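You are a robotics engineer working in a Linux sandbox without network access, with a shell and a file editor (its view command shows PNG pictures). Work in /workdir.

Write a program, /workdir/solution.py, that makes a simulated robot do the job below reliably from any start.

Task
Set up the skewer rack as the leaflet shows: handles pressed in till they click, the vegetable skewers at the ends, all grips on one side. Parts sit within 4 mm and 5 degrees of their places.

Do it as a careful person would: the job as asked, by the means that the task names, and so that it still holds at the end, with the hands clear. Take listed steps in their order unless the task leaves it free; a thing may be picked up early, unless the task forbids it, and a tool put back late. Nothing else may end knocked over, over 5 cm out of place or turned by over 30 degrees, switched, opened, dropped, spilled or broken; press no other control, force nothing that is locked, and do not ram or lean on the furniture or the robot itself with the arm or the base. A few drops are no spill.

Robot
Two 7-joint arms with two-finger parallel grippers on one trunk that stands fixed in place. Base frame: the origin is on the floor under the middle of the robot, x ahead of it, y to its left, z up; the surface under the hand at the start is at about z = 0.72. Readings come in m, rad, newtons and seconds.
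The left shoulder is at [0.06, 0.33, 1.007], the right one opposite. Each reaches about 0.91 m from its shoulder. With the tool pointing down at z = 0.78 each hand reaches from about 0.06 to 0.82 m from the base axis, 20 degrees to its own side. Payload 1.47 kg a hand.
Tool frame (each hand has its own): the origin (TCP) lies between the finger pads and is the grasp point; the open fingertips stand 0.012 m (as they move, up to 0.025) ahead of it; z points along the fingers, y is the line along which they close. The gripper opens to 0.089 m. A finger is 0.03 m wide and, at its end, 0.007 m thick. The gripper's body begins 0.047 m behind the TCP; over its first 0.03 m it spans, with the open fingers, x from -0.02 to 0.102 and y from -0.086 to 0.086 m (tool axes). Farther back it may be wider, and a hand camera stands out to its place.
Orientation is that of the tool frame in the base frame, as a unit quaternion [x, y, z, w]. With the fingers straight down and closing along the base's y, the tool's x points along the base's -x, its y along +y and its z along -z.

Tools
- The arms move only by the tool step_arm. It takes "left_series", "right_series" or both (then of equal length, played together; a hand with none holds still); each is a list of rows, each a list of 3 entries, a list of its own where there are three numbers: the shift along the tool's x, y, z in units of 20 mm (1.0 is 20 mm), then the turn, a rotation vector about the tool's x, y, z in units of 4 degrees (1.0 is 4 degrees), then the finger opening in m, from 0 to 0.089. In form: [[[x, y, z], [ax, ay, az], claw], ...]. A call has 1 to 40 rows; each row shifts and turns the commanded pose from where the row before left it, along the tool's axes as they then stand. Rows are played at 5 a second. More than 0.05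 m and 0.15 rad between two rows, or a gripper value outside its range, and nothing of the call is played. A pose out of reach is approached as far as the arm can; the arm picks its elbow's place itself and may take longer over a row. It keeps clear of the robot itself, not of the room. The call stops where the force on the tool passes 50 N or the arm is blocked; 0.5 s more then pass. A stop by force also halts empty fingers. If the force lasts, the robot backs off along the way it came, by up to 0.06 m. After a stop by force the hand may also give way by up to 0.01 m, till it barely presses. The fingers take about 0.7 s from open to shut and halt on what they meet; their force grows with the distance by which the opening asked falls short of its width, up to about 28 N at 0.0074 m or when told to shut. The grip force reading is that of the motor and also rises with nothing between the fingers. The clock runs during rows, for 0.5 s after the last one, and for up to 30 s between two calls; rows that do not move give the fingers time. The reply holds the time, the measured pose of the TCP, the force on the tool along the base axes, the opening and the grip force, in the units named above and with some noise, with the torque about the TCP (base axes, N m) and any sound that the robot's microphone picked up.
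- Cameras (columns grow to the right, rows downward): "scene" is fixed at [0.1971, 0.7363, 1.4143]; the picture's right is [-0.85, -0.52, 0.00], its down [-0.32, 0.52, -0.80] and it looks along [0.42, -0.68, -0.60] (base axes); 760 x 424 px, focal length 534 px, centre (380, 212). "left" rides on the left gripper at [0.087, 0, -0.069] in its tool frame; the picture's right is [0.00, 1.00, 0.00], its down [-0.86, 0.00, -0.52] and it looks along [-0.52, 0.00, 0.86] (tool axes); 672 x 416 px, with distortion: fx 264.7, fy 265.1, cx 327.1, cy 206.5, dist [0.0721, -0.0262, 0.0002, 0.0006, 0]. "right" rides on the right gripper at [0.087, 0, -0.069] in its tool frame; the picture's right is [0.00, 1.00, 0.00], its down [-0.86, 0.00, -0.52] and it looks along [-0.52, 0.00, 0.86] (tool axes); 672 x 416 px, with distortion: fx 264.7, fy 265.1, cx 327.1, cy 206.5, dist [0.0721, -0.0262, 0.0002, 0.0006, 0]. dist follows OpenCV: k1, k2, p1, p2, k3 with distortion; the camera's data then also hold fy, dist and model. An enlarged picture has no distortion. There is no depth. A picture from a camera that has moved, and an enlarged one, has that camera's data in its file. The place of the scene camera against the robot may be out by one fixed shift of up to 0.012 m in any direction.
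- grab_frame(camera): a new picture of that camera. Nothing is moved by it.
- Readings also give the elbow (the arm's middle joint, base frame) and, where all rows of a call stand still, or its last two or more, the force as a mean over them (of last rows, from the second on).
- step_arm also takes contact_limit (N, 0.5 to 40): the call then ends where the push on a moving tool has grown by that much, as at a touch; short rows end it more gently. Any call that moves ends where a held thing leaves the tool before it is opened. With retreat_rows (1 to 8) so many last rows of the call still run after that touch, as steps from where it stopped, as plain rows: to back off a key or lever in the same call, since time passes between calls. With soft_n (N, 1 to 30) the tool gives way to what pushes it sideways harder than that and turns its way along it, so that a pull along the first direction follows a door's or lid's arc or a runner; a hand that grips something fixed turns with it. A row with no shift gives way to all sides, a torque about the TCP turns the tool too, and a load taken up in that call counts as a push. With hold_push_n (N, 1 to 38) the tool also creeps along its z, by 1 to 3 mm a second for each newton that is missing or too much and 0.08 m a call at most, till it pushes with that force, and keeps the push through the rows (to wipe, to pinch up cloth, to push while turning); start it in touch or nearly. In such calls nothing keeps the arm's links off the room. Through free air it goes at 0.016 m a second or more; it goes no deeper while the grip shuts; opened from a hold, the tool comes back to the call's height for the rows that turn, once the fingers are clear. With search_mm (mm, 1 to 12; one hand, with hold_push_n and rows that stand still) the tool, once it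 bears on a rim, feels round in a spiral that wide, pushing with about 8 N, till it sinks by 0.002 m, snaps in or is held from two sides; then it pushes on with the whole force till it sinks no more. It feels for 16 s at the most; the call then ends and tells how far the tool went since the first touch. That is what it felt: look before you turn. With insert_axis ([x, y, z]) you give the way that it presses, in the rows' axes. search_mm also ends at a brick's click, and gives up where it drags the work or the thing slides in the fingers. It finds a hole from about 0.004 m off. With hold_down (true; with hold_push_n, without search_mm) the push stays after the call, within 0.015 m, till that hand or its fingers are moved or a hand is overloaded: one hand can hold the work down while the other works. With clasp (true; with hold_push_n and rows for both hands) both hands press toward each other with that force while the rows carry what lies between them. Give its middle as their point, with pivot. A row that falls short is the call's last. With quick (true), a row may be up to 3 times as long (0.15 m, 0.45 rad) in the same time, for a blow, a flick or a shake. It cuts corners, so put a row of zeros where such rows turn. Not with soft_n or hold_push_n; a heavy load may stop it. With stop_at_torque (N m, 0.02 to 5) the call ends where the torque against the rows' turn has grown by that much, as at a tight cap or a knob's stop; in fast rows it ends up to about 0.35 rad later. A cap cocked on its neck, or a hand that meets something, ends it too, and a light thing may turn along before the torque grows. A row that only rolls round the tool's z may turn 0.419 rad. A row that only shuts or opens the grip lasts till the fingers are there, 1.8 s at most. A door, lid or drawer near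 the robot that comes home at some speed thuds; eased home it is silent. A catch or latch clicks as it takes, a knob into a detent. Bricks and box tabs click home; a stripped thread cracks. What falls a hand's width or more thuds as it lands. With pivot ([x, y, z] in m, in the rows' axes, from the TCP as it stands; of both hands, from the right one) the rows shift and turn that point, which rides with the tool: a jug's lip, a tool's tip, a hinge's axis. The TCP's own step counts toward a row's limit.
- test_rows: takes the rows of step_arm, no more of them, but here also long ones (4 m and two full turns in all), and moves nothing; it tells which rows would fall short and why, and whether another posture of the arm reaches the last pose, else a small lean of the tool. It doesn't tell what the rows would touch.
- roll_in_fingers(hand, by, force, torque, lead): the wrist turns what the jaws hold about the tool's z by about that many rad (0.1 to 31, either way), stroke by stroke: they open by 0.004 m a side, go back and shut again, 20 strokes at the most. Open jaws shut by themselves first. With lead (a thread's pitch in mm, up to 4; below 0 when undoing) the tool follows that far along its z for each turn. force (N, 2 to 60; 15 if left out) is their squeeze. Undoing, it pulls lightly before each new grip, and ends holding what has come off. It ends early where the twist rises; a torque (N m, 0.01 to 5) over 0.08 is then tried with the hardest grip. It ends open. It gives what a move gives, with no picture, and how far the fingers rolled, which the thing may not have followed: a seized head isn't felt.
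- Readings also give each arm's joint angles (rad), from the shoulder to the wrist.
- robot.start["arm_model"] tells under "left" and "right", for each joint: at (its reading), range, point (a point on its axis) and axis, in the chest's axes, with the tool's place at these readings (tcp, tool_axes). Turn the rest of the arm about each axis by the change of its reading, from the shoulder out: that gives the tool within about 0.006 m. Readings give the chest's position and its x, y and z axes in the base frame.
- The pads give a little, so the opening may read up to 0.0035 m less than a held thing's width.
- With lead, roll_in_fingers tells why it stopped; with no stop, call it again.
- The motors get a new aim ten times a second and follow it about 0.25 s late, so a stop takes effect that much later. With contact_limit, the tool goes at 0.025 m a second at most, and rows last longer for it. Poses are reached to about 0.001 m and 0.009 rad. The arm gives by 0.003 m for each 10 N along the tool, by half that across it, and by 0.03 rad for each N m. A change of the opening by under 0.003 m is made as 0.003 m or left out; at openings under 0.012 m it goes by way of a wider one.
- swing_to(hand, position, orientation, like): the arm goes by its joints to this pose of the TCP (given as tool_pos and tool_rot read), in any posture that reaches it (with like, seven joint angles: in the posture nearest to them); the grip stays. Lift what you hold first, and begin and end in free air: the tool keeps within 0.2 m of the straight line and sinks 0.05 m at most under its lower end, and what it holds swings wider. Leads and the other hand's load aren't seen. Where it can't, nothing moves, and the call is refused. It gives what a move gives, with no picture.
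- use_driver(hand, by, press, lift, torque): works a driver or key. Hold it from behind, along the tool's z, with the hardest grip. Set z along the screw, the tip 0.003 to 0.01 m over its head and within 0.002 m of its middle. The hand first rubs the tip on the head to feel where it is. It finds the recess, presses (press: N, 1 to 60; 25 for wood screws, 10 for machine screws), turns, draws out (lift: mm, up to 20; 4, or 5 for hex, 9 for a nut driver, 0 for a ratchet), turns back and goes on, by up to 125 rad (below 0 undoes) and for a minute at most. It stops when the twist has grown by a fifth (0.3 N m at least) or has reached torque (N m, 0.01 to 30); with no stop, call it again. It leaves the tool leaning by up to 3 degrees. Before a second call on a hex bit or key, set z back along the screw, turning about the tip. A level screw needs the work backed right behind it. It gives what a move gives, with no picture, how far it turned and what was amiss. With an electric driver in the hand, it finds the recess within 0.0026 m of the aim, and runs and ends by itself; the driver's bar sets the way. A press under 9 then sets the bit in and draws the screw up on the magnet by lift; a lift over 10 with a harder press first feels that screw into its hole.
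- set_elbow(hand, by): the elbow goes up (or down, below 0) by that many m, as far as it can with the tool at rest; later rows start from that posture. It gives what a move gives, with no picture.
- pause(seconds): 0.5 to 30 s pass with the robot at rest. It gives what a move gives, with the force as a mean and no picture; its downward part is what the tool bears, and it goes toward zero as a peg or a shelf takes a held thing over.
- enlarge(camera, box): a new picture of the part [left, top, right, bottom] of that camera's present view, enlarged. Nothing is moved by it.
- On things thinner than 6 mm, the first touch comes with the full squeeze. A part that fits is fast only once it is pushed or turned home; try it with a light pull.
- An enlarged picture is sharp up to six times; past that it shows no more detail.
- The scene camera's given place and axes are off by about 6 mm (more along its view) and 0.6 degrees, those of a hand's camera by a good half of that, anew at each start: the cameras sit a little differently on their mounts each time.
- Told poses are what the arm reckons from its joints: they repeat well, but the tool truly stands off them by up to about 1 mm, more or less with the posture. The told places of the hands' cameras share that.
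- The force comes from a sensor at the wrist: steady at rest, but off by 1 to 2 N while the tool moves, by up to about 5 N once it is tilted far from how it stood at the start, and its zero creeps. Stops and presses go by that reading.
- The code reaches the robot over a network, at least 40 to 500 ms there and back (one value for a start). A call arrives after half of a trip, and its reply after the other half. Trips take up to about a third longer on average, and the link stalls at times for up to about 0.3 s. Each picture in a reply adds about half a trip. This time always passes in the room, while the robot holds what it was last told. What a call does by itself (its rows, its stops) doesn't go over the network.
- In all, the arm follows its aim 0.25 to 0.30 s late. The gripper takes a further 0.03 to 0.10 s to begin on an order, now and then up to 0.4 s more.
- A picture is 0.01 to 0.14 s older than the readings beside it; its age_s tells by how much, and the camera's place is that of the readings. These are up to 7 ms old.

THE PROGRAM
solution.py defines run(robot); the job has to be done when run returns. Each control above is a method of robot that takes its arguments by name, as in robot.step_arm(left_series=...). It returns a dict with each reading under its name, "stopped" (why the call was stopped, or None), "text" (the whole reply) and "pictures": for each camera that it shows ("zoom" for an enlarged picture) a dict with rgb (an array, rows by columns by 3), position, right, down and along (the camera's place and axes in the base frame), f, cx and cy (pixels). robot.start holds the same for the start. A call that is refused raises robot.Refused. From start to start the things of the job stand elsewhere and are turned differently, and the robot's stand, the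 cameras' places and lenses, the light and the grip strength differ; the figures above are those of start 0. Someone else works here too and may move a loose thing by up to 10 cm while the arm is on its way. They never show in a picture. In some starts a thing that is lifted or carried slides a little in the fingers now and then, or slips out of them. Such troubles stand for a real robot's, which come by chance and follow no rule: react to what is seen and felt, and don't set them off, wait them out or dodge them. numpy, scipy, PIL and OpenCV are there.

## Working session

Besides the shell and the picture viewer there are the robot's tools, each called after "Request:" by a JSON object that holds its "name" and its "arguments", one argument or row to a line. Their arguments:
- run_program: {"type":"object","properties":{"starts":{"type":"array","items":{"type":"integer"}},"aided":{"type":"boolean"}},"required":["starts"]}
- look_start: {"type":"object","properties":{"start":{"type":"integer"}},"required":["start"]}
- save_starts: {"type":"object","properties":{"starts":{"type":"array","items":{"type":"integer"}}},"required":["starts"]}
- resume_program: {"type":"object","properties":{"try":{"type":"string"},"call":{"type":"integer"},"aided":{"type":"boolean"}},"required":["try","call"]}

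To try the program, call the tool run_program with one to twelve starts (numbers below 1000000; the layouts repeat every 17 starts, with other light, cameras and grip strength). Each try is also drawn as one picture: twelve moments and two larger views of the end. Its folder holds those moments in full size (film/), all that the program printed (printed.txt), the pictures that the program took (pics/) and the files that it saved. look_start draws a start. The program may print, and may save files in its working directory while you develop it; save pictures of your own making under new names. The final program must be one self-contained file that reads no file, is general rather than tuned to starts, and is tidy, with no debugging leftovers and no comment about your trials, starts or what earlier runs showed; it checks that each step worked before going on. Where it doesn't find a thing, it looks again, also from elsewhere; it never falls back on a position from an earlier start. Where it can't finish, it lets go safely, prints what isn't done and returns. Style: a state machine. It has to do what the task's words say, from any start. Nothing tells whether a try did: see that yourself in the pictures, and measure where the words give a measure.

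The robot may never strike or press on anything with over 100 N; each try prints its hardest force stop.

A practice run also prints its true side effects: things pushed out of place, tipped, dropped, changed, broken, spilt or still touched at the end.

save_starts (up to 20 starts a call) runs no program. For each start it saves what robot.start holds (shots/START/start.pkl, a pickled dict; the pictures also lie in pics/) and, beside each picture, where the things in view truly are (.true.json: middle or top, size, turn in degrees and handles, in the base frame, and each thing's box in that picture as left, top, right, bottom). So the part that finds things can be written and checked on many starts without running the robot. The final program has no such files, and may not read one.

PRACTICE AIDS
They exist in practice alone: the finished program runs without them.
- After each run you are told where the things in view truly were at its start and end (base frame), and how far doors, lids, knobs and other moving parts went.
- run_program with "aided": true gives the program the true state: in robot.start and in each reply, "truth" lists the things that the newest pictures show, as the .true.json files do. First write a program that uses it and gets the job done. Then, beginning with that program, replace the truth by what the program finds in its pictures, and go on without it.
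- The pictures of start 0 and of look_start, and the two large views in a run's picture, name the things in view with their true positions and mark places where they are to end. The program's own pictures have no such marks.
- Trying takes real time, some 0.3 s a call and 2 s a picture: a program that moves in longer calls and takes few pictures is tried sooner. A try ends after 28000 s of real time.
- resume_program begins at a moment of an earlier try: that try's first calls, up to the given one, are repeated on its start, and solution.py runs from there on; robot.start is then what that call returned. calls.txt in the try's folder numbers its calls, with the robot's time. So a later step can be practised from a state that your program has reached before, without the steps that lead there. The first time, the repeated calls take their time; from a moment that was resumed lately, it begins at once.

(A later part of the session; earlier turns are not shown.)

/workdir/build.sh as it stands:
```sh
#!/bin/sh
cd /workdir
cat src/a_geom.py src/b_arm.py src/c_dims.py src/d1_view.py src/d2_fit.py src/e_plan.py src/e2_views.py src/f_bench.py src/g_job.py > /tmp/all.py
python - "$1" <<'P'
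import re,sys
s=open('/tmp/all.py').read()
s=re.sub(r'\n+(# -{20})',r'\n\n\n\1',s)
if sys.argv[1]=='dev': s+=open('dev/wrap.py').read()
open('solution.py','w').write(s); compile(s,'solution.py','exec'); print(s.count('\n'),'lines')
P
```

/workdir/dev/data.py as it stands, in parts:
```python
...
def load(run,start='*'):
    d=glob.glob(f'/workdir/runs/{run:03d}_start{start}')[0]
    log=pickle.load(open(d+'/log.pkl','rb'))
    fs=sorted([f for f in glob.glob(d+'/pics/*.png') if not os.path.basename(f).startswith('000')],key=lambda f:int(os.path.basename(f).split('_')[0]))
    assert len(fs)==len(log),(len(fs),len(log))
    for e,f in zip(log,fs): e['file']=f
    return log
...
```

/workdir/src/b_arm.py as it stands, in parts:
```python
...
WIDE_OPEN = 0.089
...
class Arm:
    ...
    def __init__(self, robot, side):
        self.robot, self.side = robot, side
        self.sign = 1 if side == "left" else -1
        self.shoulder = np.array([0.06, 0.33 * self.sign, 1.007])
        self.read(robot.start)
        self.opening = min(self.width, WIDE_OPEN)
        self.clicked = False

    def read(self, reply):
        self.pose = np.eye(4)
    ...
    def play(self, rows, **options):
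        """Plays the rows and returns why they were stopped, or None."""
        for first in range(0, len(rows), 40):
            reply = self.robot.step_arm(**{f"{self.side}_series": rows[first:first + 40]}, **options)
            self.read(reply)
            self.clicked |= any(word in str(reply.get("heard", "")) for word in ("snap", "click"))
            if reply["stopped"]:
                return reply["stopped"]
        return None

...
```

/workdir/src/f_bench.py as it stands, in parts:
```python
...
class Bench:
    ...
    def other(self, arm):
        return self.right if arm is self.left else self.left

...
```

```bash
cd /workdir; cat src/f_bench.py; cat dev/wrap.py
```

```text
# ------------------------------------------------------------------------- what is on the table

SKEWERS = ("lamb", "vegetable")
AREAS = {"middle": (0.60, 0.03), "left": (0.68, 0.33), "right": (0.62, -0.29)}
FIRST_LOOK = {"base": "middle", "holder": "left", "pan": "left", "rail": "left", "handle": "left",
              "lamb": "right", "vegetable": "right"}
LYING = {"base": pose(), "holder": pose(), "pan": pose(), "rail": pose(z=RAIL[1], roll=np.pi / 2),
         "handle": pose(z=0.006, roll=88 * DEG), "lamb": pose(z=0.017), "vegetable": pose(z=0.017)}
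CLEAR, FAIR = 0.62, 0.45                     # support for a thing that is surely, or probably, there
MOUNT_DOUBT = doubt((3, 3, 8), 0.4)
POSTURE_DOUBT = doubt(0.4, 0.08)             # of a camera, between two postures of its arm
ROUGH = doubt((5, 5, 10), (0.6, 0.6, 3))     # of a thing seen by a camera whose mount is not known yet
RESTING = doubt((4, 4, 1.5), (0.5, 0.7, 2))
TRACKED = doubt((1.5, 1.5, 0.4), (0.1, 0.1, 0.5))
IN_SLOT = doubt((1.5, 1.2, 0.7), (2, 0.4, 0.7))


@dataclass(eq=False)
class Part:
    kind: str
    pose: np.ndarray
    slot: np.ndarray = None    # its pose in the holder, as long as it stands there
    seat: np.ndarray = None    # its pose on the base, once it is there

    @property
    def model(self):
        return MODELS[self.kind]


class Bench:
    """What is known of the things on the table, and the ways of looking for them."""

    def __init__(self, robot):
        self.robot = robot
        self.left, self.right = self.arms = Arm(robot, "left"), Arm(robot, "right")
        self.mounts = {arm: Body(None, np.eye(4), MOUNT_DOUBT) for arm in self.arms}
        self.base = self.holder = None
        self.parts = [Part(kind, None, slot) for kind, slots in STOWED.items() for slot in slots]

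    def other(self, arm):
        return self.right if arm is self.left else self.left

    def rack(self, without=None):
        """The bodies of the parts that sit on the base."""
        return [Body(part.model, self.base @ part.seat) for part in self.parts if part.seat is not None and part is not without]

    def stocked_holder(self, without=None):
        model = Model(period=2 * np.pi).include(MODELS["holder"], pose())
        for part in self.parts:
            if part.slot is not None and part is not without:
                model.include(part.model, part.slot)
        return model

    def move_holder(self, frame):
        self.holder = footprint(frame)
        for part in self.parts:
            if part.slot is not None:
                part.pose = self.holder @ part.slot

    def fixtures(self, without=None):
        """The base and the holder, with what is on them."""
        return [Body(MODELS["base"], self.base), Body(self.stocked_holder(without), self.holder), *self.rack(without)]

    def obstacles(self, without=None):
        """Points on all known things."""
        loose = [part for part in self.parts if part.slot is None and part.seat is None and part is not without]
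        return np.vstack([apply(body.pose, body.model.edges[:, :3]) for body in self.fixtures(without) + loose])

    def look(self, arm, points=None):
        """A picture from a hand's camera, enlarged as far as it still shows the points."""
        lens = self.robot.start["pictures"][arm.side]
        size = np.array(lens["rgb"].shape[1::-1])
        low, high = np.zeros(2), size
        if points is not None:
            local = (apply(inverse(arm.pose), points) - CAMERA_PLACE) @ CAMERA_AXES
            pixels = lens["f"] * local[:, :2] / np.maximum(local[:, 2:], 0.03) + (lens["cx"], lens["cy"])
            low, high = np.clip([pixels.min(axis=0) - 22, pixels.max(axis=0) + 22], 0, size)
        half = size / 2 * np.clip(np.max((high - low) / size), 0.25, 1)
        middle = np.clip((low + high) / 2, half, size - half)
        reply = self.robot.enlarge(camera=arm.side, box=np.round([*middle - half, *middle + half]).astype(int).tolist())
        for each in self.arms:
            each.read(reply)
        hands = [Body(hand_model(each.width, with_camera=each is not arm), each.pose) for each in self.arms]
        return View(reply["pictures"]["zoom"], self.mounts[arm], hands)

    def park(self, arm):
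        arm.opening = WIDE_OPEN
        arm.travel(view_from_above(arm, np.array([0.52, arm.sign * 0.38, TABLE]), 0.36, -arm.sign * 90 * DEG), slack=0.05)

    def make_way(self, arm, goal):
        """Parks the other arm if it is near the place where this one is going."""
        other = self.other(arm)
        spans = apply(goal, HAND_OUTLINE)[:, None] - apply(other.pose, HAND_OUTLINE)
        if np.linalg.norm(spans[..., :2], axis=2).min() < 0.12 or arm.sign * (other.pose[1, 3] - goal[1, 3]) > 0:
            self.park(other)

    def look_down(self, arm, target, distance, twist, lean=0.0, points=None):
        goal = view_from_above(arm, target, distance, twist, lean)
        self.make_way(arm, goal)
        arm.opening = WIDE_OPEN
        arm.travel(goal, slack=0.06)
        return self.look(arm, points)

    def search(self, kind, count=1, around=None, spread=RESTING):
        """Looks down on one part of the table after another; gives the poses at which the kind is seen."""
        first = AREAS[FIRST_LOOK[kind]] if around is None else tuple(around[:2])
        areas = sorted(set(AREAS.values()) - {first}, key=lambda area: length(np.subtract(area, first)))
        model = self.stocked_holder() if kind == "holder" else MODELS[kind]
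        others = [] if kind in ("base", "holder") else self.fixtures()
        for area, twist in [(first, -90), (first, 0), (first, 90)] + [(area, twist) for area in areas for twist in (-90, 0)]:
            arm, target = self.left if area[1] > -0.05 else self.right, np.r_[area, TABLE]
            view, found = self.look_down(arm, target, 0.42, arm.sign * twist * DEG), []
            frames = sweep(view, model, LYING[kind], target, 0.27, count + 3)
            for body, score in sorted((refine([view], model, frame, spread, others) for frame in frames), key=lambda entry: -entry[1]):
                if score > CLEAR - 0.07 and is_kind(view, body, kind) and all(apart(body, other) for other in found):
                    found.append(body)
            if found:
                return [body.pose for body in found[:count]]
        raise Setback(f"no {kind} is to be seen")

    def track(self, view, kind, frame, spread=RESTING, others=()):
        """Where a view shows a thing: where it was, or else somewhere around; None if it is not seen."""
        model = self.stocked_holder() if kind == "holder" else MODELS[kind]
        best, score = refine([view], model, frame, spread, others)
        if score < CLEAR or kind == "pan":
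            for found in sweep(view, model, inverse(footprint(frame)) @ frame, apply(frame, model.corners.mean(axis=0)), 0.13, 3):
                if model.period == np.pi and found[:3, 0] @ frame[:3, 0] < 0:
                    found = found @ pose(yaw=np.pi)
                body, rival = refine([view], model, found, np.maximum(spread, RESTING), others)
                if rival > score + 0.01 and is_kind(view, body, kind):
                    best, score = body, rival
        return best.pose if score > FAIR and is_kind(view, best, kind) else None

    def track_base(self, view, others=()):
        found = self.track(view, "base", self.base, TRACKED, [*self.rack(), *others])
        if found is None:
            raise Setback("the base is not where it was")
        self.base = footprint(found)

    def track_part(self, view, part):
        """Brings a part's pose up to date from a close view."""
        if part.slot is not None:
            found = self.track(view, "holder", self.holder)
            if found is None:
                self.holder = None
                raise Setback("the holder is not where it was")
            self.move_holder(found)
            body, score = refine([view], part.model, part.pose, IN_SLOT, self.fixtures(part))
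            found = body.pose if score > FAIR - 0.1 else None
        else:
            found = self.track(view, part.kind, part.pose, RESTING, self.fixtures(part))
        if found is None:
            self.parts.remove(part)
            raise Setback(f"the {part.kind} is not where it was")
        part.pose = found
        self.parts = [other for other in self.parts if other is part or other.kind != part.kind
                      or other.seat is not None or apart(part, other)]


def apart(first, second):
    """Whether two sightings are of different things."""
    return length(np.subtract(*(apply(thing.pose, thing.model.corners.mean(axis=0)) for thing in (first, second)))) > 0.02


def is_kind(view, body, kind):
    """Whether a body looks more like its own kind of skewer than like the other."""
    return kind not in SKEWERS or kind == max(SKEWERS, key=lambda name: support([view], Body(MODELS[name], body.pose)))




# ---- development wrapper
import pickle, time, traceback, sys, contextlib, os
cv2.setNumThreads(1)
np.set_printoptions(precision=1, suppress=True, linewidth=220)
_NAMES={'base':'rack base','pan':'drip pan','rail':'notched rail','handle':'rack handle','lamb':'lamb skewer','vegetable':'vegetable skewer','holder':'rail holder'}
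_C={'base':[0,0,.011],'pan':[0,0,.013],'rail':[0,0,.03],'handle':[0,0,.038],'lamb':[.091,0,0],'vegetable':[.091,0,0],'holder':[0,0,.01]}
class _Tap:
    def __init__(s,r): s._r=r; s.start=r.start; s.Refused=r.Refused; s.calls=[]; s.t=0; s.truth=[]; s.rep=None
    def __getattr__(s,n):
        def f(**k):
            rep=getattr(s._r,n)(**k); s.rep=rep; s.t=rep.get('t',s.t); s.calls.append((n,k,{a:b for a,b in rep.items() if a not in('pictures','truth')}))
            if rep.get('heard'): print('      heard',rep['heard'],'t',s.t)
            return rep
        return f
def _off(tap,kind,P,truth=None):
    c=[(length(apply(P,_C[kind])-t['centre']),i,t) for i,t in enumerate(tap.truth if truth is None else truth) if _NAMES[kind] in t['name']]
    if not c: return 'no truth'
    t=min(c)[2]; y=t['yaw']*DEG+(np.pi/2 if kind in('handle','lamb','vegetable') else 0)
    return 'err %s yaw %.1f tilt %.1f/%s'%((apply(P,_C[kind])-t['centre'])@P[:3,:3]*1e3,np.degrees(near_angle(2*(heading(P)-y))/2),np.degrees(np.arccos(min(1,P[2,2]))),t['tilt'])
def run(robot):
    g=globals(); tap=_Tap(robot); log=[]; scores=[]
    look0=Bench.look; refine0=refine; measure0=Job.measure; track0=Bench.track; search0=Bench.search
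    def look(self,arm,points=None):
        v=look0(self,arm,points); rep=tap.rep; tap.truth=rep.get('truth',[]); P=job.part
        log.append(dict(tag=job.now,side=arm.side,cam={k:x for k,x in rep['pictures']['zoom'].items() if k!='rgb'},tools={a.side:(a.pose.copy(),a.width) for a in self.arms},truth=tap.truth,base=self.base,holder=self.holder,
            mounts={a.side:m.pose for a,m in self.mounts.items()},parts=[(p.kind,p.pose,p.slot,p.seat) for p in self.parts],kind=P and P.kind,part=P and P.pose,held=job.held,seat=job.seat,worker=job.worker and job.worker.side,t=tap.t,call=len(tap.calls)))
        return v
    def refine1(*a,**k): r=refine0(*a,**k); scores.append(round(float(r[1]),2)); return r
    def track(self,view,kind,*a,**k):
        scores.clear(); P=track0(self,view,kind,*a,**k); print('    #%d track'%(len(log)-1),kind,scores,'NONE' if P is None else _off(tap,kind,P)); return P
    def search(self,kind,*a,**k):
        scores.clear(); r=search0(self,kind,*a,**k); print('    #%d search'%(len(log)-1),kind,scores,[_off(tap,kind,P) for P in r]); return r
    def measure(self,part,seat):
        s=measure0(self,part,seat); tr=log[-1]['truth']+log[-2]['truth']
        print('    #%d measure %.2f moved'%(len(log)-2,s),part.departure()*np.r_[[1e3]*3,[1/DEG]*3],_off(tap,self.part.kind,part.pose,tr),'| base',_off(tap,'base',self.bench.base,tr)[:30]); return s
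    Bench.look=look; g['refine']=refine1; Job.measure=measure; Bench.track=track; Bench.search=search
    for name in 'choose calibrate make_room approach grasp carry align insert press let_go check inspect recover give_up finish'.split()+[n for n in g.get('_MORE',[])]:
        def wrap(f,name=name):
            def state(self):
                self.now=name
                if name not in('choose','align','let_go','check','carry'): print('%s%s t=%.0f call %d'%('' if name in('approach','calibrate','make_room','finish','recover','give_up','inspect') else '  ',name,tap.t,len(tap.calls)),self.part.kind if name=='approach' else '')
                r=f(self); w=self.worker
                if name=='approach' and r.__name__=='grasp': print('    ',w.side,'hold pitch/roll',np.degrees(np.arcsin(self.hold[:2,2])),_off(tap,self.part.kind,self.part.pose))
                if name=='grasp': print('     width',w.width)
                if name in('insert','press'): print('     height %.1f'%(self.height()*1e3),'push',self.push(),'->',r.__name__)
                if name=='calibrate': print('    mounts',[m.departure()*np.r_[[1e3]*3,[1/DEG]*3] for m in self.bench.mounts.values()],_off(tap,'base',self.bench.base))
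                return r
            state.__name__=name; return state
        setattr(Job,name,wrap(getattr(Job,name)))
    with open('out.txt','w',buffering=1) as fh, contextlib.redirect_stdout(fh):
        job=Job(tap); job.now='start'
        try: job.run()
        except Exception: traceback.print_exc(file=sys.stdout); print('CRASH',tap.calls[-1][2].get('text','')[:300])
        print('cpu %.0f'%time.process_time())
    pickle.dump(log,open('log.pkl','wb')); pickle.dump(tap.calls,open('calls.pkl','wb'))
```

```bash
cd /workdir; cat src/g_job.py
```

```text
# -------------------------------------------------------------------------------------- the job

@dataclass(frozen=True)
class Handling:
    name: str
    opening: float       # of the fingers on their way to the part
    release: float       # of the fingers as they let it go
    thickness: float     # what they read while they hold it
    pinch: float         # how far ahead of the TCP they hold it
    mouth: float         # its height over the seat as it meets the rim
    entered: float       # its height over the seat once it is surely past the rim
    slide: np.ndarray    # how far it may lie off in the fingers
    play: np.ndarray     # how far it may sit off its seat


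HANDLING = {
    "pan": Handling("drip pan", 0.024, 0.016, 0.003, 0.014, 0.016, 0.011,
                    doubt((3, 0.5, 3), (5, 3, 0.7)), doubt(3.7, (3.5, 2.5, 4))),
    "rail": Handling("rail", 0.024, 0.020, 0.003, 0.010, 0.014, 0.008,
                     doubt((3, 0.3, 3), (0.7, 3, 0.3)), doubt(3.7, (7, 2.5, 2))),
    "handle": Handling("handle", 0.038, 0.036, 0.0155, 0.006, 0.013, 0.007,
                       doubt((2.5, 0.3, 2), (4, 3, 0.7)), doubt(3.7, 5)),
    **{kind: Handling(f"{kind} skewer", 0.028, 0.026, 0.0107, 0.016, 0.011, 0.008,
                      doubt((3, 0.3, 2), (2, 3, 0.7)), doubt((3, 3.7, 5), (20, 3.5, 3))) for kind in SKEWERS}}
HOVER = 0.011            # above the rim, while the cameras measure
EASY_REACH = 0.752       # from the left shoulder to the far handle, seen from above
LONGEST_PULL = 0.044     # on the base
SIDEWAYS_GIVE = 0.00022  # how far to yield for each newton
PATIENCE = 8             # setbacks for one part


class Job:
    """The state machine. Each state is a method that returns the next one.

    calibrate, make_room, then for each part: choose, approach, grasp, carry, align, insert,
    press, let_go, check; then inspect and finish. A setback leads to recover, too many to give_up.
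    """

    def __init__(self, robot):
        self.bench, self.refusal = Bench(robot), robot.Refused
        self.calibrated = self.has_room = False
        self.todo = []                  # the kinds and seats that are still to be filled, in their order
        self.grip_side = None           # the side of the base on which the skewers' grips lie
        self.part = self.worker = self.watcher = self.hold = self.seat = None
        self.held = None                # the pose of the part in the tool's frame, while it is held
        self.tare = np.zeros(3)
        self.last_seen = None           # where a part got lost
        self.setbacks = self.approaches = self.insertions = self.inspections = 0

    def run(self):
        state = self.choose
        while state is not None:
            try:
                state = state()
            except (Setback, self.refusal) as trouble:
                print(f"{state.__name__}: {trouble}")
                self.setbacks += 1
                state = self.recover if self.setbacks <= PATIENCE else self.give_up

    @property
    def handling(self):
        return HANDLING[self.part.kind]

    def aim(self, height=0.0):
        """The tool's pose that has the held part so high over its seat."""
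        return raised(self.bench.base @ self.seat @ inverse(self.held), height)

    def is_holding(self):
        return self.held is not None and abs(self.worker.width - self.handling.thickness) < max(0.0018, 0.25 * self.handling.thickness)

    def keep_hold(self):
        if not self.is_holding():
            raise Setback(f"the {self.handling.name} has left the fingers")

    def choose(self):
        """Picks the next thing to do, and looks for the things that it needs."""
        bench = self.bench
        if not self.calibrated:
            return self.calibrate
        if bench.holder is None:
            bench.move_holder(bench.search("holder")[0])
        if not self.has_room:
            return self.make_room
        if not self.todo:
            return self.inspect
        kind = self.todo[0][0]
        spare = [part for part in bench.parts if part.kind == kind and part.seat is None]
        if not spare:
            count = sum(wanted == kind for wanted, _ in self.todo) if kind in SKEWERS else 1
            spare = [Part(kind, frame) for frame in bench.search(kind, count, self.last_seen)]
            bench.parts += spare
        self.part = self.part if self.part in spare else min(spare, key=lambda part: length(part.pose[:2, 3] - bench.base[:2, 3]))
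        self.last_seen, self.approaches = None, 0
        return self.approach

    def calibrate(self):
        """Finds the base and views it from six sides, which tells how the cameras sit on the hands."""
        bench, views = self.bench, []
        bench.base = footprint(bench.search("base", spread=ROUGH)[0])
        base = Body(MODELS["base"], bench.base, doubt((20, 20, 0.3), (0.05, 0.05, 10)))
        for arm, (twist, lean) in itertools.product(bench.arms, ((-115, 0), (0, 25), (115, 0))):
            view = bench.look_down(arm, raised(base.pose, BASE[2])[:3, 3], 0.27, arm.sign * twist * DEG, lean * DEG, base.corners())
            seen = bench.track(view, "base", base.pose, 1.5 * ROUGH)
            if seen is None or gap(base.model, seen, base.pose) > 0.04:
                raise Setback("the base is not where it was")
            view.slip.spread, view.slip.pose = POSTURE_DOUBT, inverse(view.pose) @ base.pose @ inverse(seen) @ view.pose
            views.append(view)
        fit(views, [base], reaches=(0.003, 0.003, 0.002, 0.001, 0.001), cameras=[*bench.mounts.values(), *(view.slip for view in views)])
        if any(support([view], base) < FAIR or length(view.slip.departure() / POSTURE_DOUBT) > 8 for view in views):
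            for mount in bench.mounts.values():
                mount.pose = mount.guess
            raise Setback("the views of the base do not agree")
        bench.base, self.calibrated = footprint(base.pose), True
        return self.choose

    def make_room(self):
        """Draws the base a little closer if its far end is beyond easy reach, and lays out the steps."""
        bench, arm = self.bench, self.bench.left
        ends = apply(bench.base, [(-HOLE[0], 0, 0), (HOLE[0], 0, 0)])
        excess = np.linalg.norm((ends - arm.shoulder)[:, :2], axis=1).max() - EASY_REACH
        if excess > 0:
            self.worker, way = arm, unit((arm.shoulder * (1, 0.45, 1) - bench.base[:3, 3]) * (1, 1, 0))
            hold = min(base_holds(), key=lambda hold: effort(arm, bench.base @ hold)
                       + 3 * abs(np.cross(unit(bench.base[:3, :3] @ hold[:3, 3] * (1, 1, 0)), way)[2]))
            bench.make_way(arm, bench.base @ hold)
            arm.opening = 0.055
            arm.travel(raised(bench.base @ hold, 0.06))
            bench.track_base(bench.look(arm))
            arm.go(raised(bench.base @ hold, 0.06), raised(bench.base @ hold, 0.02))
            if arm.feel(bench.base @ hold, 4) and arm.pose[2, 3] > (bench.base @ hold)[2, 3] + 0.004:
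                raise Setback("the fingers met something above the base")
            arm.grip(0)
            start = arm.pose
            arm.nudge(way * min(excess + 0.025, LONGEST_PULL), stride=0.006)
            bench.base = footprint(shifted(bench.base, arm.pose[:3, 3] - start[:3, 3]))
            arm.grip(0.055)
            arm.go(raised(arm.pose, 0.12))
            bench.track_base(bench.look(arm))
        self.has_room, self.todo = True, leaflet_steps(bench.base, *bench.arms)
        return self.choose

    def plan(self):
        """Settles which arm takes the part, how it holds it and which way round it is seated."""
        bench, part, seats = self.bench, self.part, self.todo[0][1]
        beside_seat = np.vstack([np.zeros((0, 3))] + [apply(body.pose, body.model.edges[:, :3]) for body in bench.rack()])
        for arm in sorted(bench.arms, key=lambda arm: length(part.pose[:3, 3] - arm.shoulder)):
            plan = best_plan(arm, part.kind, self.handling.opening, part.pose, [bench.base @ seat for seat in seats],
                             bench.obstacles(without=part), beside_seat)
            if plan:
                self.worker, self.watcher, self.hold, self.seat = arm, bench.other(arm), plan[0], seats[plan[1]]
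                return
        raise Setback(f"no arm can take the {self.handling.name} to its seat")

    def post_watcher(self):
        place = self.bench.base @ self.seat
        self.watcher.opening = WIDE_OPEN
        for post in side_views(self.watcher, place @ self.hold, place[:3, 0])[:12]:
            if self.watcher.can_go(*self.watcher.route(post)):
                return self.watcher.travel(post, slack=0.04)
        raise Setback(f"the {self.watcher.side} arm finds no place to watch from")

    def approach(self):
        """Comes down over the part and looks at it from two heights; begins anew if it has been moved."""
        bench, part, views = self.bench, self.part, []
        self.approaches += 1
        if self.approaches > 4:
            raise Setback(f"the views of the {self.handling.name} do not agree")
        self.plan()
        planned = part.pose
        bench.make_way(self.worker, planned @ self.hold)
        self.worker.opening = self.handling.opening
        self.worker.travel(raised(planned @ self.hold, 0.11))
        for height in (0.11, 0.04):
            if views:
                self.worker.go(raised(part.pose @ self.hold, height))
            views.append(bench.look(self.worker, None if height > 0.1 else apply(part.pose, part.model.corners)))
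            before = part.pose
            bench.track_part(views[-1], part)
            if gap(part.model, before, part.pose) > (0.02 if height > 0.1 else 0.008):
                return self.approach
        body = Body(part.model, part.pose, RESTING if part.slot is None else IN_SLOT)
        level = footprint(part.pose) @ LYING[part.kind]
        if gap(part.model, level, part.pose) < 0.004:
            body = Body(part.model, level, doubt((4, 4, 0.4), (0.2, 0.2, 2)))
        fit(views, [body], bench.fixtures(part))
        part.pose = body.pose
        return self.grasp

    def grasp(self):
        worker, part = self.worker, self.part
        goal = part.pose @ self.hold
        worker.go(raised(goal, 0.032))
        if worker.feel(goal, 4):
            if worker.pose[2, 3] > goal[2, 3] + 0.004:
                raise Setback(f"the fingers met something above the {self.handling.name}")
            worker.nudge(0.0015 * UP)
        worker.grip(0)
        self.held = shifted(inverse(self.hold), -between(goal, worker.pose)[:3] * (1, 0, 1))
        if not self.is_holding():
            self.held = None
            raise Setback(f"the fingers missed the {self.handling.name}")
        part.slot, self.insertions = None, 0
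        self.post_watcher()
        return self.carry

    def carry(self):
        """Lifts the part, takes it over the rack and makes sure that the base is still there."""
        worker, part = self.worker, self.part
        worker.go(raised(worker.pose, 0.03), stride=0.015)
        worker.go(*worker.route(self.aim(), [apply(self.held, part.model.corners)])[:-1], stride=0.03)
        self.keep_hold()
        base = Body(MODELS["base"], self.bench.base)
        self.bench.track_base(self.bench.look(self.watcher, base.corners()), [Body(part.model, worker.pose @ self.held)])
        if gap(base.model, base.pose, self.bench.base) > 0.015:
            self.post_watcher()
            return self.carry
        worker.go(self.aim(self.handling.mouth + HOVER + 0.02), stride=0.03)
        if worker.feel(self.aim(self.handling.mouth + HOVER), 3):
            worker.go(raised(worker.pose, HOVER))
        return self.align

    def measure(self, part, seat):
        """Fits the base and a part near its seat to new pictures from both hands; gives the part's support."""
        bench, others = self.bench, self.bench.rack(without=self.part)
        corners = np.vstack([part.corners(), apply(bench.base @ seat, part.model.corners)])
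        margin = np.vstack([corners + offset for offset in 0.025 * np.vstack([np.eye(3), -np.eye(3)])])
        views = [bench.look(self.watcher, margin), bench.look(self.worker, margin)]
        views[0].slip.spread, views[1].slip.spread = 2.5 * POSTURE_DOUBT, 0.7 * POSTURE_DOUBT
        base, slips = Body(MODELS["base"], footprint(bench.base), TRACKED), [view.slip for view in views]
        fit(views, [base], [part, *others], (0.004, 0.002, 0.001), slips)
        home_in(views, part, [base, *others])
        fit(views, [base, part], others, (0.0015, 0.001, 0.001), slips)
        bench.base = base.pose
        return support(views, part, [base, *others])

    def align(self):
        """Measures how the part lies in the fingers and brings it right over its seat."""
        worker, handling, model = self.worker, self.handling, self.part.model
        for _ in range(4):
            worker.grip(0)
            self.keep_hold()
            part = Body(model, worker.pose @ self.held, handling.slide, apply(inverse(self.held), handling.pinch * Z))
            if self.measure(part, self.seat) < FAIR - 0.15:
                raise Setback(f"the {handling.name} does not show in the fingers")
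            self.held = inverse(worker.pose) @ part.pose
            goal = self.aim(handling.mouth + HOVER)
            if gap(model, part.pose, goal @ self.held) < 0.005:
                return self.insert
            worker.go(goal)
        raise Setback(f"the {handling.name} does not come to rest over its seat")

    def height(self):
        return self.worker.pose[2, 3] - self.aim()[2, 3]

    def push(self):
        return self.worker.force - self.tare

    def sink(self, depth):
        """Goes down a little, yielding to what pushes sideways; gives the move."""
        offset = np.r_[np.clip(self.push()[:2] * SIDEWAYS_GIVE, -0.002, 0.002), -depth]
        self.worker.nudge(offset)
        return offset

    def insert(self):
        """Lowers the part into its seat by feel; if it lands on the rim, lifts it for another look."""
        worker, handling = self.worker, self.handling
        side_step = 0.0012 * np.array([(0, 0, 0), (0, 0, 0), (0, 1, 0), (0, -1, 0), (1, 0, 0), (-1, 0, 0)])[self.insertions % 6]
        offset = (self.bench.base @ self.seat)[:3, :3] @ side_step
        start = shifted(self.aim(handling.mouth + 0.004), offset)
        worker.go(start)
        worker.settle(start, apply(self.held, self.part.model.corners[::2]))
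        self.tare, worker.clicked = worker.force, False
        worker.feel(shifted(self.aim(-0.003), offset), 2.5)
        for _ in range(7):
            if self.height() < (handling.entered if self.part.kind == "pan" else 0.003) or self.push()[2] > 6:
                break
            self.sink(0.003)
        self.keep_hold()
        if self.height() < handling.entered:
            return self.press if self.part.kind == "handle" else self.let_go
        self.insertions += 1
        if self.insertions % 6 == 0:
            raise Setback(f"the {handling.name} does not enter its seat")
        worker.go(raised(worker.pose, 0.008), self.aim(handling.mouth + HOVER), stride=0.008)
        return self.align

    def press(self):
        """Presses the handle down till it clicks."""
        for _ in range(3):
            moves = []
            while not self.worker.clicked and self.push()[2] < 41 and len(moves) < 18:
                moves.append(self.sink(0.0035 if self.push()[2] < 35 else 0.002))
            if moves:
                self.worker.nudge(-0.85 * np.sum(moves, axis=0), stride=0.008)
            if self.worker.clicked:
                return self.let_go
        raise Setback("the handle does not click")

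    def let_go(self):
        self.worker.grip(self.handling.release)
        self.held, self.part.seat = None, self.seat
        self.withdraw()
        return self.check

    def withdraw(self):
        worker = self.worker
        worker.go(shifted(worker.pose, -0.035 * worker.pose[:3, 2]), raised(worker.pose, 0.11))

    def check(self):
        """Looks whether the part sits in its seat; if not, it is taken up again."""
        part, bench = self.part, self.bench
        for _ in range(2):
            body = Body(part.model, bench.base @ part.seat, 0.8 * self.handling.play)
            score = self.measure(body, part.seat)
            if score > FAIR - 0.15 and np.all(abs(between(bench.base @ part.seat, body.pose)) < self.handling.play):
                self.todo.pop(0)
                self.setbacks = 0
                return self.choose
            self.worker.go(raised(self.worker.pose, 0.04), slack=0.04)
        part.seat, part.pose = None, body.pose
        raise Setback(f"the {self.handling.name} does not sit in its seat")

    def inspect(self):
        return self.finish

    def recover(self):
        """Goes on with the part in the fingers, or else clears the hand and starts that step afresh."""
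        if self.is_holding():
            self.post_watcher()
            return self.carry
        if self.held is not None:
            self.held, self.last_seen = None, self.worker.pose[:3, 3]
            self.bench.parts.remove(self.part)
        if self.worker is not None and self.worker.pose[2, 3] < CLEAR_HEIGHT + 0.06:
            self.worker.grip(min(self.worker.width + 0.02, 0.055))
            self.withdraw()
        return self.check if self.part is not None and self.part.seat is not None and self.todo and self.part.seat is self.seat and any(self.seat is seat for seat in self.todo[0][1]) else self.choose

    def give_up(self):
        """Puts a part that is still held back where it came from."""
        try:
            if self.is_holding():
                worker, goal = self.worker, self.part.pose @ inverse(self.held)
                worker.travel(raised(goal, 0.03), [apply(self.held, self.part.model.corners)], stride=0.03)
                worker.feel(raised(goal, -0.01), 5)
                worker.grip(self.handling.release)
                self.withdraw()
        except (Setback, self.refusal) as trouble:
            print(f"give_up: {trouble}")
        return self.finish

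    def finish(self):
        for arm in self.bench.arms:
            try:
                self.bench.park(arm)
            except (Setback, self.refusal) as trouble:
                print(f"finish: {trouble}")
        missing = [HANDLING[kind].name for kind, _ in self.todo] if self.has_room else ["all parts"]
        print("Not in place: " + ", ".join(missing) if missing else "The skewer rack is set up.")
        return None


def run(robot):
    Job(robot).run()
```

Request:
{"name": "run_program", "arguments": {
  "starts": [5,0],
  "aided": true
}}

```text
start 5: the program ran to its end; ended at 7 s after 3 calls; force stops 0; side effects: none; picture: runs/011_start5/film.png
truly, at the start (base frame, m): skewer rack base middle [0.574, 0.02, 0.731], turned 173.0 degrees; drip pan middle [0.791, 0.33, 0.733], turned -124.0 degrees; notched rail middle [0.459, 0.26, 0.756], turned -83.0 degrees; notched rail middle [0.513, 0.266, 0.756], turned -83.0 degrees; vegetable skewer middle [0.525, -0.186, 0.737], turned -86.0 degrees; lamb skewer middle [0.522, -0.145, 0.737], turned -88.0 degrees; lamb skewer middle [0.527, -0.227, 0.737], turned -86.0 degrees; lamb skewer middle [0.534, -0.35, 0.737], turned -87.0 degrees; lamb skewer middle [0.529, -0.268, 0.737], turned -86.0 degrees; vegetable skewer middle [0.532, -0.309, 0.737], turned -87.0 degrees; rack handle middle [0.394, 0.313, 0.765], turned 7.0 degrees; rack handle middle [0.408, 0.193, 0.765], turned 7.0 degrees; skewer platter middle [0.531, -0.247, 0.725], turned -87.0 degrees; rail holder middle [0.457, 0.259, 0.73], turned -83.0 degrees
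truly, at the end (base frame, m): skewer rack base middle [0.574, 0.02, 0.731], turned 173.0 degrees; drip pan middle [0.791, 0.33, 0.733], turned -124.0 degrees; notched rail middle [0.459, 0.26, 0.756], turned -83.0 degrees; notched rail middle [0.513, 0.266, 0.756], turned -83.0 degrees; vegetable skewer middle [0.525, -0.186, 0.737], turned -86.0 degrees; lamb skewer middle [0.522, -0.145, 0.737], turned -88.0 degrees; lamb skewer middle [0.527, -0.227, 0.737], turned -86.0 degrees; lamb skewer middle [0.534, -0.35, 0.737], turned -87.0 degrees; lamb skewer middle [0.529, -0.268, 0.737], turned -86.0 degrees; vegetable skewer middle [0.532, -0.309, 0.737], turned -87.0 degrees; rack handle middle [0.394, 0.313, 0.765], turned 7.0 degrees; rack handle middle [0.408, 0.193, 0.765], turned 7.0 degrees; skewer platter middle [0.531, -0.247, 0.725], turned -87.0 degrees; skewer rack leaflet middle [0.894, -0.099, 0.838], turned -96.0 degrees; rail holder middle [0.457, 0.259, 0.73], turned -83.0 degrees

start 0: the program ran to its end; ended at 6 s after 3 calls; force stops 0; side effects: none; picture: runs/011_start0/film.png
truly, at the start (base frame, m): skewer rack base middle [0.687, 0.015, 0.731], turned -76.0 degrees; drip pan middle [0.749, 0.352, 0.733], turned -87.0 degrees; notched rail middle [0.565, 0.329, 0.756], turned -84.0 degrees; notched rail middle [0.62, 0.335, 0.756], turned -84.0 degrees; vegetable skewer middle [0.566, -0.238, 0.737], turned -93.0 degrees; lamb skewer middle [0.569, -0.196, 0.737], turned -95.0 degrees; lamb skewer middle [0.563, -0.278, 0.737], turned -94.0 degrees; lamb skewer middle [0.553, -0.401, 0.737], turned -95.0 degrees; lamb skewer middle [0.56, -0.319, 0.737], turned -93.0 degrees; vegetable skewer middle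 [0.556, -0.36, 0.737], turned -94.0 degrees; rack handle middle [0.501, 0.382, 0.765], turned 6.0 degrees; rack handle middle [0.514, 0.263, 0.765], turned 6.0 degrees; skewer platter middle [0.564, -0.299, 0.725], turned -94.0 degrees; rail holder middle [0.563, 0.329, 0.73], turned -84.0 degrees
truly, at the end (base frame, m): skewer rack base middle [0.687, 0.015, 0.731], turned -76.0 degrees; drip pan middle [0.749, 0.352, 0.733], turned -87.0 degrees; notched rail middle [0.565, 0.329, 0.756], turned -84.0 degrees; notched rail middle [0.62, 0.335, 0.756], turned -84.0 degrees; vegetable skewer middle [0.566, -0.238, 0.737], turned -93.0 degrees; lamb skewer middle [0.569, -0.196, 0.737], turned -95.0 degrees; lamb skewer middle [0.563, -0.278, 0.737], turned -94.0 degrees; lamb skewer middle [0.553, -0.401, 0.737], turned -95.0 degrees; lamb skewer middle [0.56, -0.319, 0.737], turned -93.0 degrees; vegetable skewer middle [0.556, -0.36, 0.737], turned -94.0 degrees; rack handle middle [0.501, 0.382, 0.765], turned 6.0 degrees; rack handle middle [0.514, 0.263, 0.765], turned 6.0 degrees; skewer platter middle [0.564, -0.299, 0.725], turned -94.0 degrees
```

```bash
cd /workdir; ls runs/011_start5; cat runs/011_start5/out.txt; cat runs/011_start5/printed.txt
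```

```text
calls.pkl
calls.txt
film
film.png
log.pkl
out.txt
pics
printed.txt
solution.py
calibrate t=0 call 0 
Traceback (most recent call last):
  File "solution.py", line 1484, in run
    try: job.run()
         ~~~~~~~^^
  File "solution.py", line 1120, in run
    state = state()
  File "solution.py", line 1474, in state
    r=f(self); w=self.worker
  File "solution.py", line 1165, in calibrate
    bench.base = footprint(bench.search("base", spread=ROUGH)[0])
                           ~~~~~~~~~~~~^^^^^^^^^^^^^^^^^^^^^^
  File "solution.py", line 1464, in search
    scores.clear(); r=search0(self,kind,*a,**k); print('    #%d search'%(len(log)-1),kind,scores,[_off(tap,kind,P) for P in r]); return r
                      ~~~~~~~^^^^^^^^^^^^^^^^^^
  File "solution.py", line 1009, in search
    view, found = self.look_down(arm, target, 0.42, arm.sign * twist * DEG), []
                  ~~~~~~~~~~~~~~^^^^^^^^^^^^^^^^^^^^^^^^^^^^^^^^^^^^^^^^^^^
  File "solution.py", line 999, in look_down
    return self.look(arm, points)
           ~~~~~~~~~^^^^^^^^^^^^^
  File "solution.py", line 1456, in look
    v=look0(self,arm,points); rep=tap.rep; tap.truth=rep.get('truth',[]); P=job.part
  File "solution.py", line 979, in look
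    each.read(reply)
    ~~~~~~~~~^^^^^^^
  File "solution.py", line 132, in read
    self.pose[:3, :3] = Rotation.from_quat(reply[f"{self.side}_tool_rot"]).as_matrix()
                                           ~~~~~^^^^^^^^^^^^^^^^^^^^^^^^^
KeyError: 'left_tool_rot'
CRASH 1.03 times; it has an f, cx and cy of its own
cpu 0
```

```bash
cd /workdir; python -c "
import pickle
c=pickle.load(open('runs/011_start5/calls.pkl','rb'))
for n,k,r in c: print(n,{a:(b if a!='text' else b[:900]) for a,b in r.items()}); print()
"; grep -n "enlarge" -A6 dev/proto.py | head -40
```

```text
step_arm {'stopped': None, 'text': "t: 3.5\nleft_tool_pos: [0.4408, 0.1411, 1.0445]\nleft_tool_rot: [-0.001, 1.0, 0.0, 0.0]\nleft_wrist_force: [0.3, 0.2, 0.2]\nleft_ft_torque: [-0.02, 0.04, 0.0]\nleft_width: 0.0888\nleft_finger_force: 0.0\nleft_joint angles: [0.726, -0.19, -0.243, 2.014, -0.047, 1.312, -2.641]\nleft_elbow: [0.0651, 0.343, 1.304]\nright_tool_pos: [0.5251, -0.3325, 0.985]\nright_tool_rot: [0.744, 0.668, 0.0, -0.001]\nright_wrist_force: [0.0, 0.1, 0.0]\nright_ft_torque: [-0.03, 0.0, 0.01]\nright_width: 0.0888\nright_finger_force: 0.0\nright_joint angles: [1.108, -0.054, -1.094, 2.018, -0.052, 1.152, -1.426]\nright_elbow: [0.1049, -0.344, 1.301]\nright joints allow a turn about the tool's z of: [4.363, -2.269]\nchest position: [-0.0, 0.0, 1.007]\nchest axes: [[1.0, 0.0, 0.0], [0.0, 1.0, 0.0], [0.0, 0.0, 1.0]]", 't': 3.5, 'left_tool_pos': [0.4408, 0.1411, 1.0445], 'left_tool_rot': [-0.001, 1.0, 0.0, 0.0], 'left_wrist_force': [0.3, 0.2, 0.2], 'left_ft_torque': [-0.02, 0.04, 0.0], 'left_width': 0.0888, 'left_finger_force': 0.0, 'left_joint angles': [0.726, -0.19, -0.243, 2.014, -0.047, 1.312, -2.641], 'left_elbow': [0.0651, 0.343, 1.304], 'right_tool_pos': [0.5251, -0.3325, 0.985], 'right_tool_rot':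 [0.744, 0.668, 0.0, -0.001], 'right_wrist_force': [0.0, 0.1, 0.0], 'right_ft_torque': [-0.03, 0.0, 0.01], 'right_width': 0.0888, 'right_finger_force': 0.0, 'right_joint angles': [1.108, -0.054, -1.094, 2.018, -0.052, 1.152, -1.426], 'right_elbow': [0.1049, -0.344, 1.301], "right joints allow a turn about the tool's z of": [4.363, -2.269], 'chest position': [-0.0, 0.0, 1.007], 'chest axes': [[1.0, 0.0, 0.0], [0.0, 1.0, 0.0], [0.0, 0.0, 1.0]]}

step_arm {'stopped': None, 'text': "t: 6.6\nleft_tool_pos: [0.5649, -0.0312, 1.0404]\nleft_tool_rot: [-0.506, 0.863, 0.002, -0.001]\nleft_wrist_force: [0.4, -0.1, 0.2]\nleft_ft_torque: [0.02, 0.06, 0.0]\nleft_width: 0.0888\nleft_finger_force: 0.0\nleft_joint angles: [0.747, 0.569, -0.209, 1.058, 0.113, 1.532, -1.515]\nleft_elbow: [0.215, 0.201, 1.2259]\nright_tool_pos: [0.5251, -0.3326, 0.9851]\nright_tool_rot: [0.744, 0.668, 0.0, -0.001]\nright_wrist_force: [-0.1, 0.0, -0.1]\nright_ft_torque: [-0.01, -0.01, 0.0]\nright_width: 0.0888\nright_finger_force: 0.0\nright_joint angles: [1.107, -0.054, -1.094, 2.016, -0.051, 1.152, -1.428]\nright_elbow: [0.1049, -0.344, 1.301]\nleft joints allow a turn about the tool's z of: [1.571, -4.887]\nchest position: [-0.0, 0.0, 1.007]\nchest axes: [[1.0, 0.0, 0.0], [0.0, 1.0, 0.0], [0.0, 0.0, 1.0]]", 't': 6.6, 'left_tool_pos': [0.5649, -0.0312, 1.0404], 'left_tool_rot': [-0.506, 0.863, 0.002, -0.001], 'left_wrist_force': [0.4, -0.1, 0.2], 'left_ft_torque': [0.02, 0.06, 0.0], 'left_width': 0.0888, 'left_finger_force': 0.0, 'left_joint angles': [0.747, 0.569, -0.209, 1.058, 0.113, 1.532, -1.515], 'left_elbow': [0.215, 0.201, 1.2259], 'right_tool_pos': [0.5251, -0.3326, 0.9851], 'right_tool_rot': [0.744, 0.668, 0.0, -0.001], 'right_wrist_force': [-0.1, 0.0, -0.1], 'right_ft_torque': [-0.01, -0.01, 0.0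], 'right_width': 0.0888, 'right_finger_force': 0.0, 'right_joint angles': [1.107, -0.054, -1.094, 2.016, -0.051, 1.152, -1.428], 'right_elbow': [0.1049, -0.344, 1.301], "left joints allow a turn about the tool's z of": [1.571, -4.887], 'chest position': [-0.0, 0.0, 1.007], 'chest axes': [[1.0, 0.0, 0.0], [0.0, 1.0, 0.0], [0.0, 0.0, 1.0]]}

enlarge {'stopped': None, 'text': '1.03 times; it has an f, cx and cy of its own', '1.03 times; it has an f, cx and cy of its own': ''}

26:            rep=s.r.enlarge(camera=arm.side,box=[int(round(v)) for v in (*(c-h),*(c+h))]); pic=rep['pictures']['zoom']
27-        s.truth=rep.get('truth',[]); s.t=len(s.log)
28-        s.log.append(dict(tag=tag,side=arm.side,cam={k:v for k,v in pic.items() if k!='rgb'},tools={a.side:(a.pose.copy(),a.width) for a in (s.L,s.R)},truth=s.truth,base=s.base,done=list(s.done),**info))
29-        return rep
30-    def all(s,kind): return [t for t in s.truth if NAMES[kind] in t['name']]
31-    def near(s,kind,P):
32-        c=[(length(tpose(kind,t,P)[:3,3]-P[:3,3]),i,t) for i,t in enumerate(s.all(kind))]
```

```bash
cd /workdir; python - <<'P'
import re
def sub(f,a,b):
    s=open(f).read(); assert s.count(a)==1,(f,a,s.count(a)); open(f,'w').write(s.replace(a,b))
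sub('src/b_arm.py','''        self.opening = min(self.width, WIDE_OPEN)
        self.clicked = False
''','''        self.opening = min(self.width, WIDE_OPEN)
        self.clicked = False
        self.other = None
''')
sub('src/b_arm.py','''            self.read(reply)
            self.clicked''','''            self.read(reply)
            self.other.read(reply)
            self.clicked''')
sub('src/f_bench.py','''        for each in self.arms:
            each.read(reply)
''','')
sub('src/f_bench.py','''        self.mounts = {''','''        self.left.other, self.right.other = self.right, self.left
        self.mounts = {''')
sub('src/f_bench.py','''    def other(self, arm):
        return self.right if arm is self.left else self.left

''','')
sub('src/f_bench.py','other = self.other(arm)','other = arm.other')
sub('src/g_job.py','bench.other(arm)','arm.other')
P
cat > dev/sub.py <<'P'
def sub(f,a,b):
    f='/workdir/'+f
    s=open(f).read(); assert s.count(a)==1,(f,a,s.count(a)); open(f,'w').write(s.replace(a,b))
P
./build.sh dev
```

```text
1485 lines
```

Request:
{"name": "run_program", "arguments": {
  "starts": [5,0],
  "aided": true
}}

```text
start 5: the program ran to its end; ended at 391 s after 227 calls; force stops 0; side effects: none; picture: runs/012_start5/film.png
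truly, at the start (base frame, m): skewer rack base middle [0.574, 0.02, 0.731], turned 173.0 degrees; drip pan middle [0.791, 0.33, 0.733], turned -124.0 degrees; notched rail middle [0.459, 0.26, 0.756], turned -83.0 degrees; notched rail middle [0.513, 0.266, 0.756], turned -83.0 degrees; vegetable skewer middle [0.525, -0.186, 0.737], turned -86.0 degrees; lamb skewer middle [0.522, -0.145, 0.737], turned -88.0 degrees; lamb skewer middle [0.527, -0.227, 0.737], turned -86.0 degrees; lamb skewer middle [0.534, -0.35, 0.737], turned -87.0 degrees; lamb skewer middle [0.529, -0.268, 0.737], turned -86.0 degrees; vegetable skewer middle [0.532, -0.309, 0.737], turned -87.0 degrees; rack handle middle [0.394, 0.313, 0.765], turned 7.0 degrees; rack handle middle [0.408, 0.193, 0.765], turned 7.0 degrees; skewer platter middle [0.531, -0.247, 0.725], turned -87.0 degrees; rail holder middle [0.457, 0.259, 0.73], turned -83.0 degrees
truly, at the end (base frame, m): skewer rack base middle [0.574, 0.019, 0.731], turned 173.0 degrees; drip pan middle [0.575, 0.02, 0.741], turned 173.0 degrees; notched rail middle [0.583, 0.09, 0.758], turned 173.0 degrees; notched rail middle [0.564, -0.051, 0.758], turned 173.0 degrees; vegetable skewer middle [0.525, -0.186, 0.737], turned -86.0 degrees; lamb skewer middle [0.623, 0.003, 0.778], turned -7.0 degrees; lamb skewer middle [0.59, 0.005, 0.778], turned -8.0 degrees; lamb skewer middle [0.534, -0.35, 0.737], turned -87.0 degrees; lamb skewer middle [0.53, -0.268, 0.737], turned -85.0 degrees; vegetable skewer middle [0.532, -0.309, 0.737], turned -87.0 degrees; rack handle middle [0.447, 0.036, 0.767], turned -7.0 degrees; rack handle middle [0.701, 0.003, 0.767], turned -7.0 degrees; rail holder middle [0.457, 0.259, 0.73],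 turned -84.0 degrees; skewer platter middle [0.531, -0.247, 0.725], turned -87.0 degrees; press lid middle [0.55, 0.51, 0.737], turned -90.0 degrees; press spindle middle [0.66, 0.52, 0.772], turned -90.0 degrees

start 0: the program ran to its end; ended at 429 s after 329 calls; force stops 0; side effects: none; picture: runs/012_start0/film.png
truly, at the start (base frame, m): skewer rack base middle [0.687, 0.015, 0.731], turned -76.0 degrees; drip pan middle [0.749, 0.352, 0.733], turned -87.0 degrees; notched rail middle [0.565, 0.329, 0.756], turned -84.0 degrees; notched rail middle [0.62, 0.335, 0.756], turned -84.0 degrees; vegetable skewer middle [0.566, -0.238, 0.737], turned -93.0 degrees; lamb skewer middle [0.569, -0.196, 0.737], turned -95.0 degrees; lamb skewer middle [0.563, -0.278, 0.737], turned -94.0 degrees; lamb skewer middle [0.553, -0.401, 0.737], turned -95.0 degrees; lamb skewer middle [0.56, -0.319, 0.737], turned -93.0 degrees; vegetable skewer middle [0.556, -0.36, 0.737], turned -94.0 degrees; rack handle middle [0.501, 0.382, 0.765], turned 6.0 degrees; rack handle middle [0.514, 0.263, 0.765], turned 6.0 degrees; skewer platter middle [0.564, -0.299, 0.725], turned -94.0 degrees; rail holder middle [0.563, 0.329, 0.73], turned -84.0 degrees
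truly, at the end (base frame, m): skewer rack base middle [0.652, 0.022, 0.731], turned -77.0 degrees; drip pan middle [0.655, 0.021, 0.741], turned -77.0 degrees; notched rail middle [0.584, 0.006, 0.758], turned -77.0 degrees; notched rail middle [0.721, 0.039, 0.758], turned -77.0 degrees; vegetable skewer middle [0.62, 0.103, 0.778], turned -77.0 degrees; lamb skewer middle [0.629, 0.069, 0.778], turned -77.0 degrees; lamb skewer middle [0.637, 0.036, 0.778], turned -77.0 degrees; lamb skewer middle [0.644, 0.004, 0.778], turned -77.0 degrees; lamb skewer middle [0.653, -0.029, 0.778], turned -77.0 degrees; vegetable skewer middle [0.661, -0.062, 0.778], turned -77.0 degrees; rack handle middle [0.622, 0.147, 0.767], turned -77.0 degrees; rack handle middle [0.682, -0.102, 0.767], turned -77.0 degrees; rail holder middle [0.563, 0.329, 0.73], turned -84.0 degrees; skewer platter middle [0.564, -0.299, 0.725], turned -94.0 degrees; press lid middle [0.55, 0.51, 0.737], turned -90.0 degrees; press spindle middle [0.66, 0.52, 0.772], turned -90.0 degrees
```

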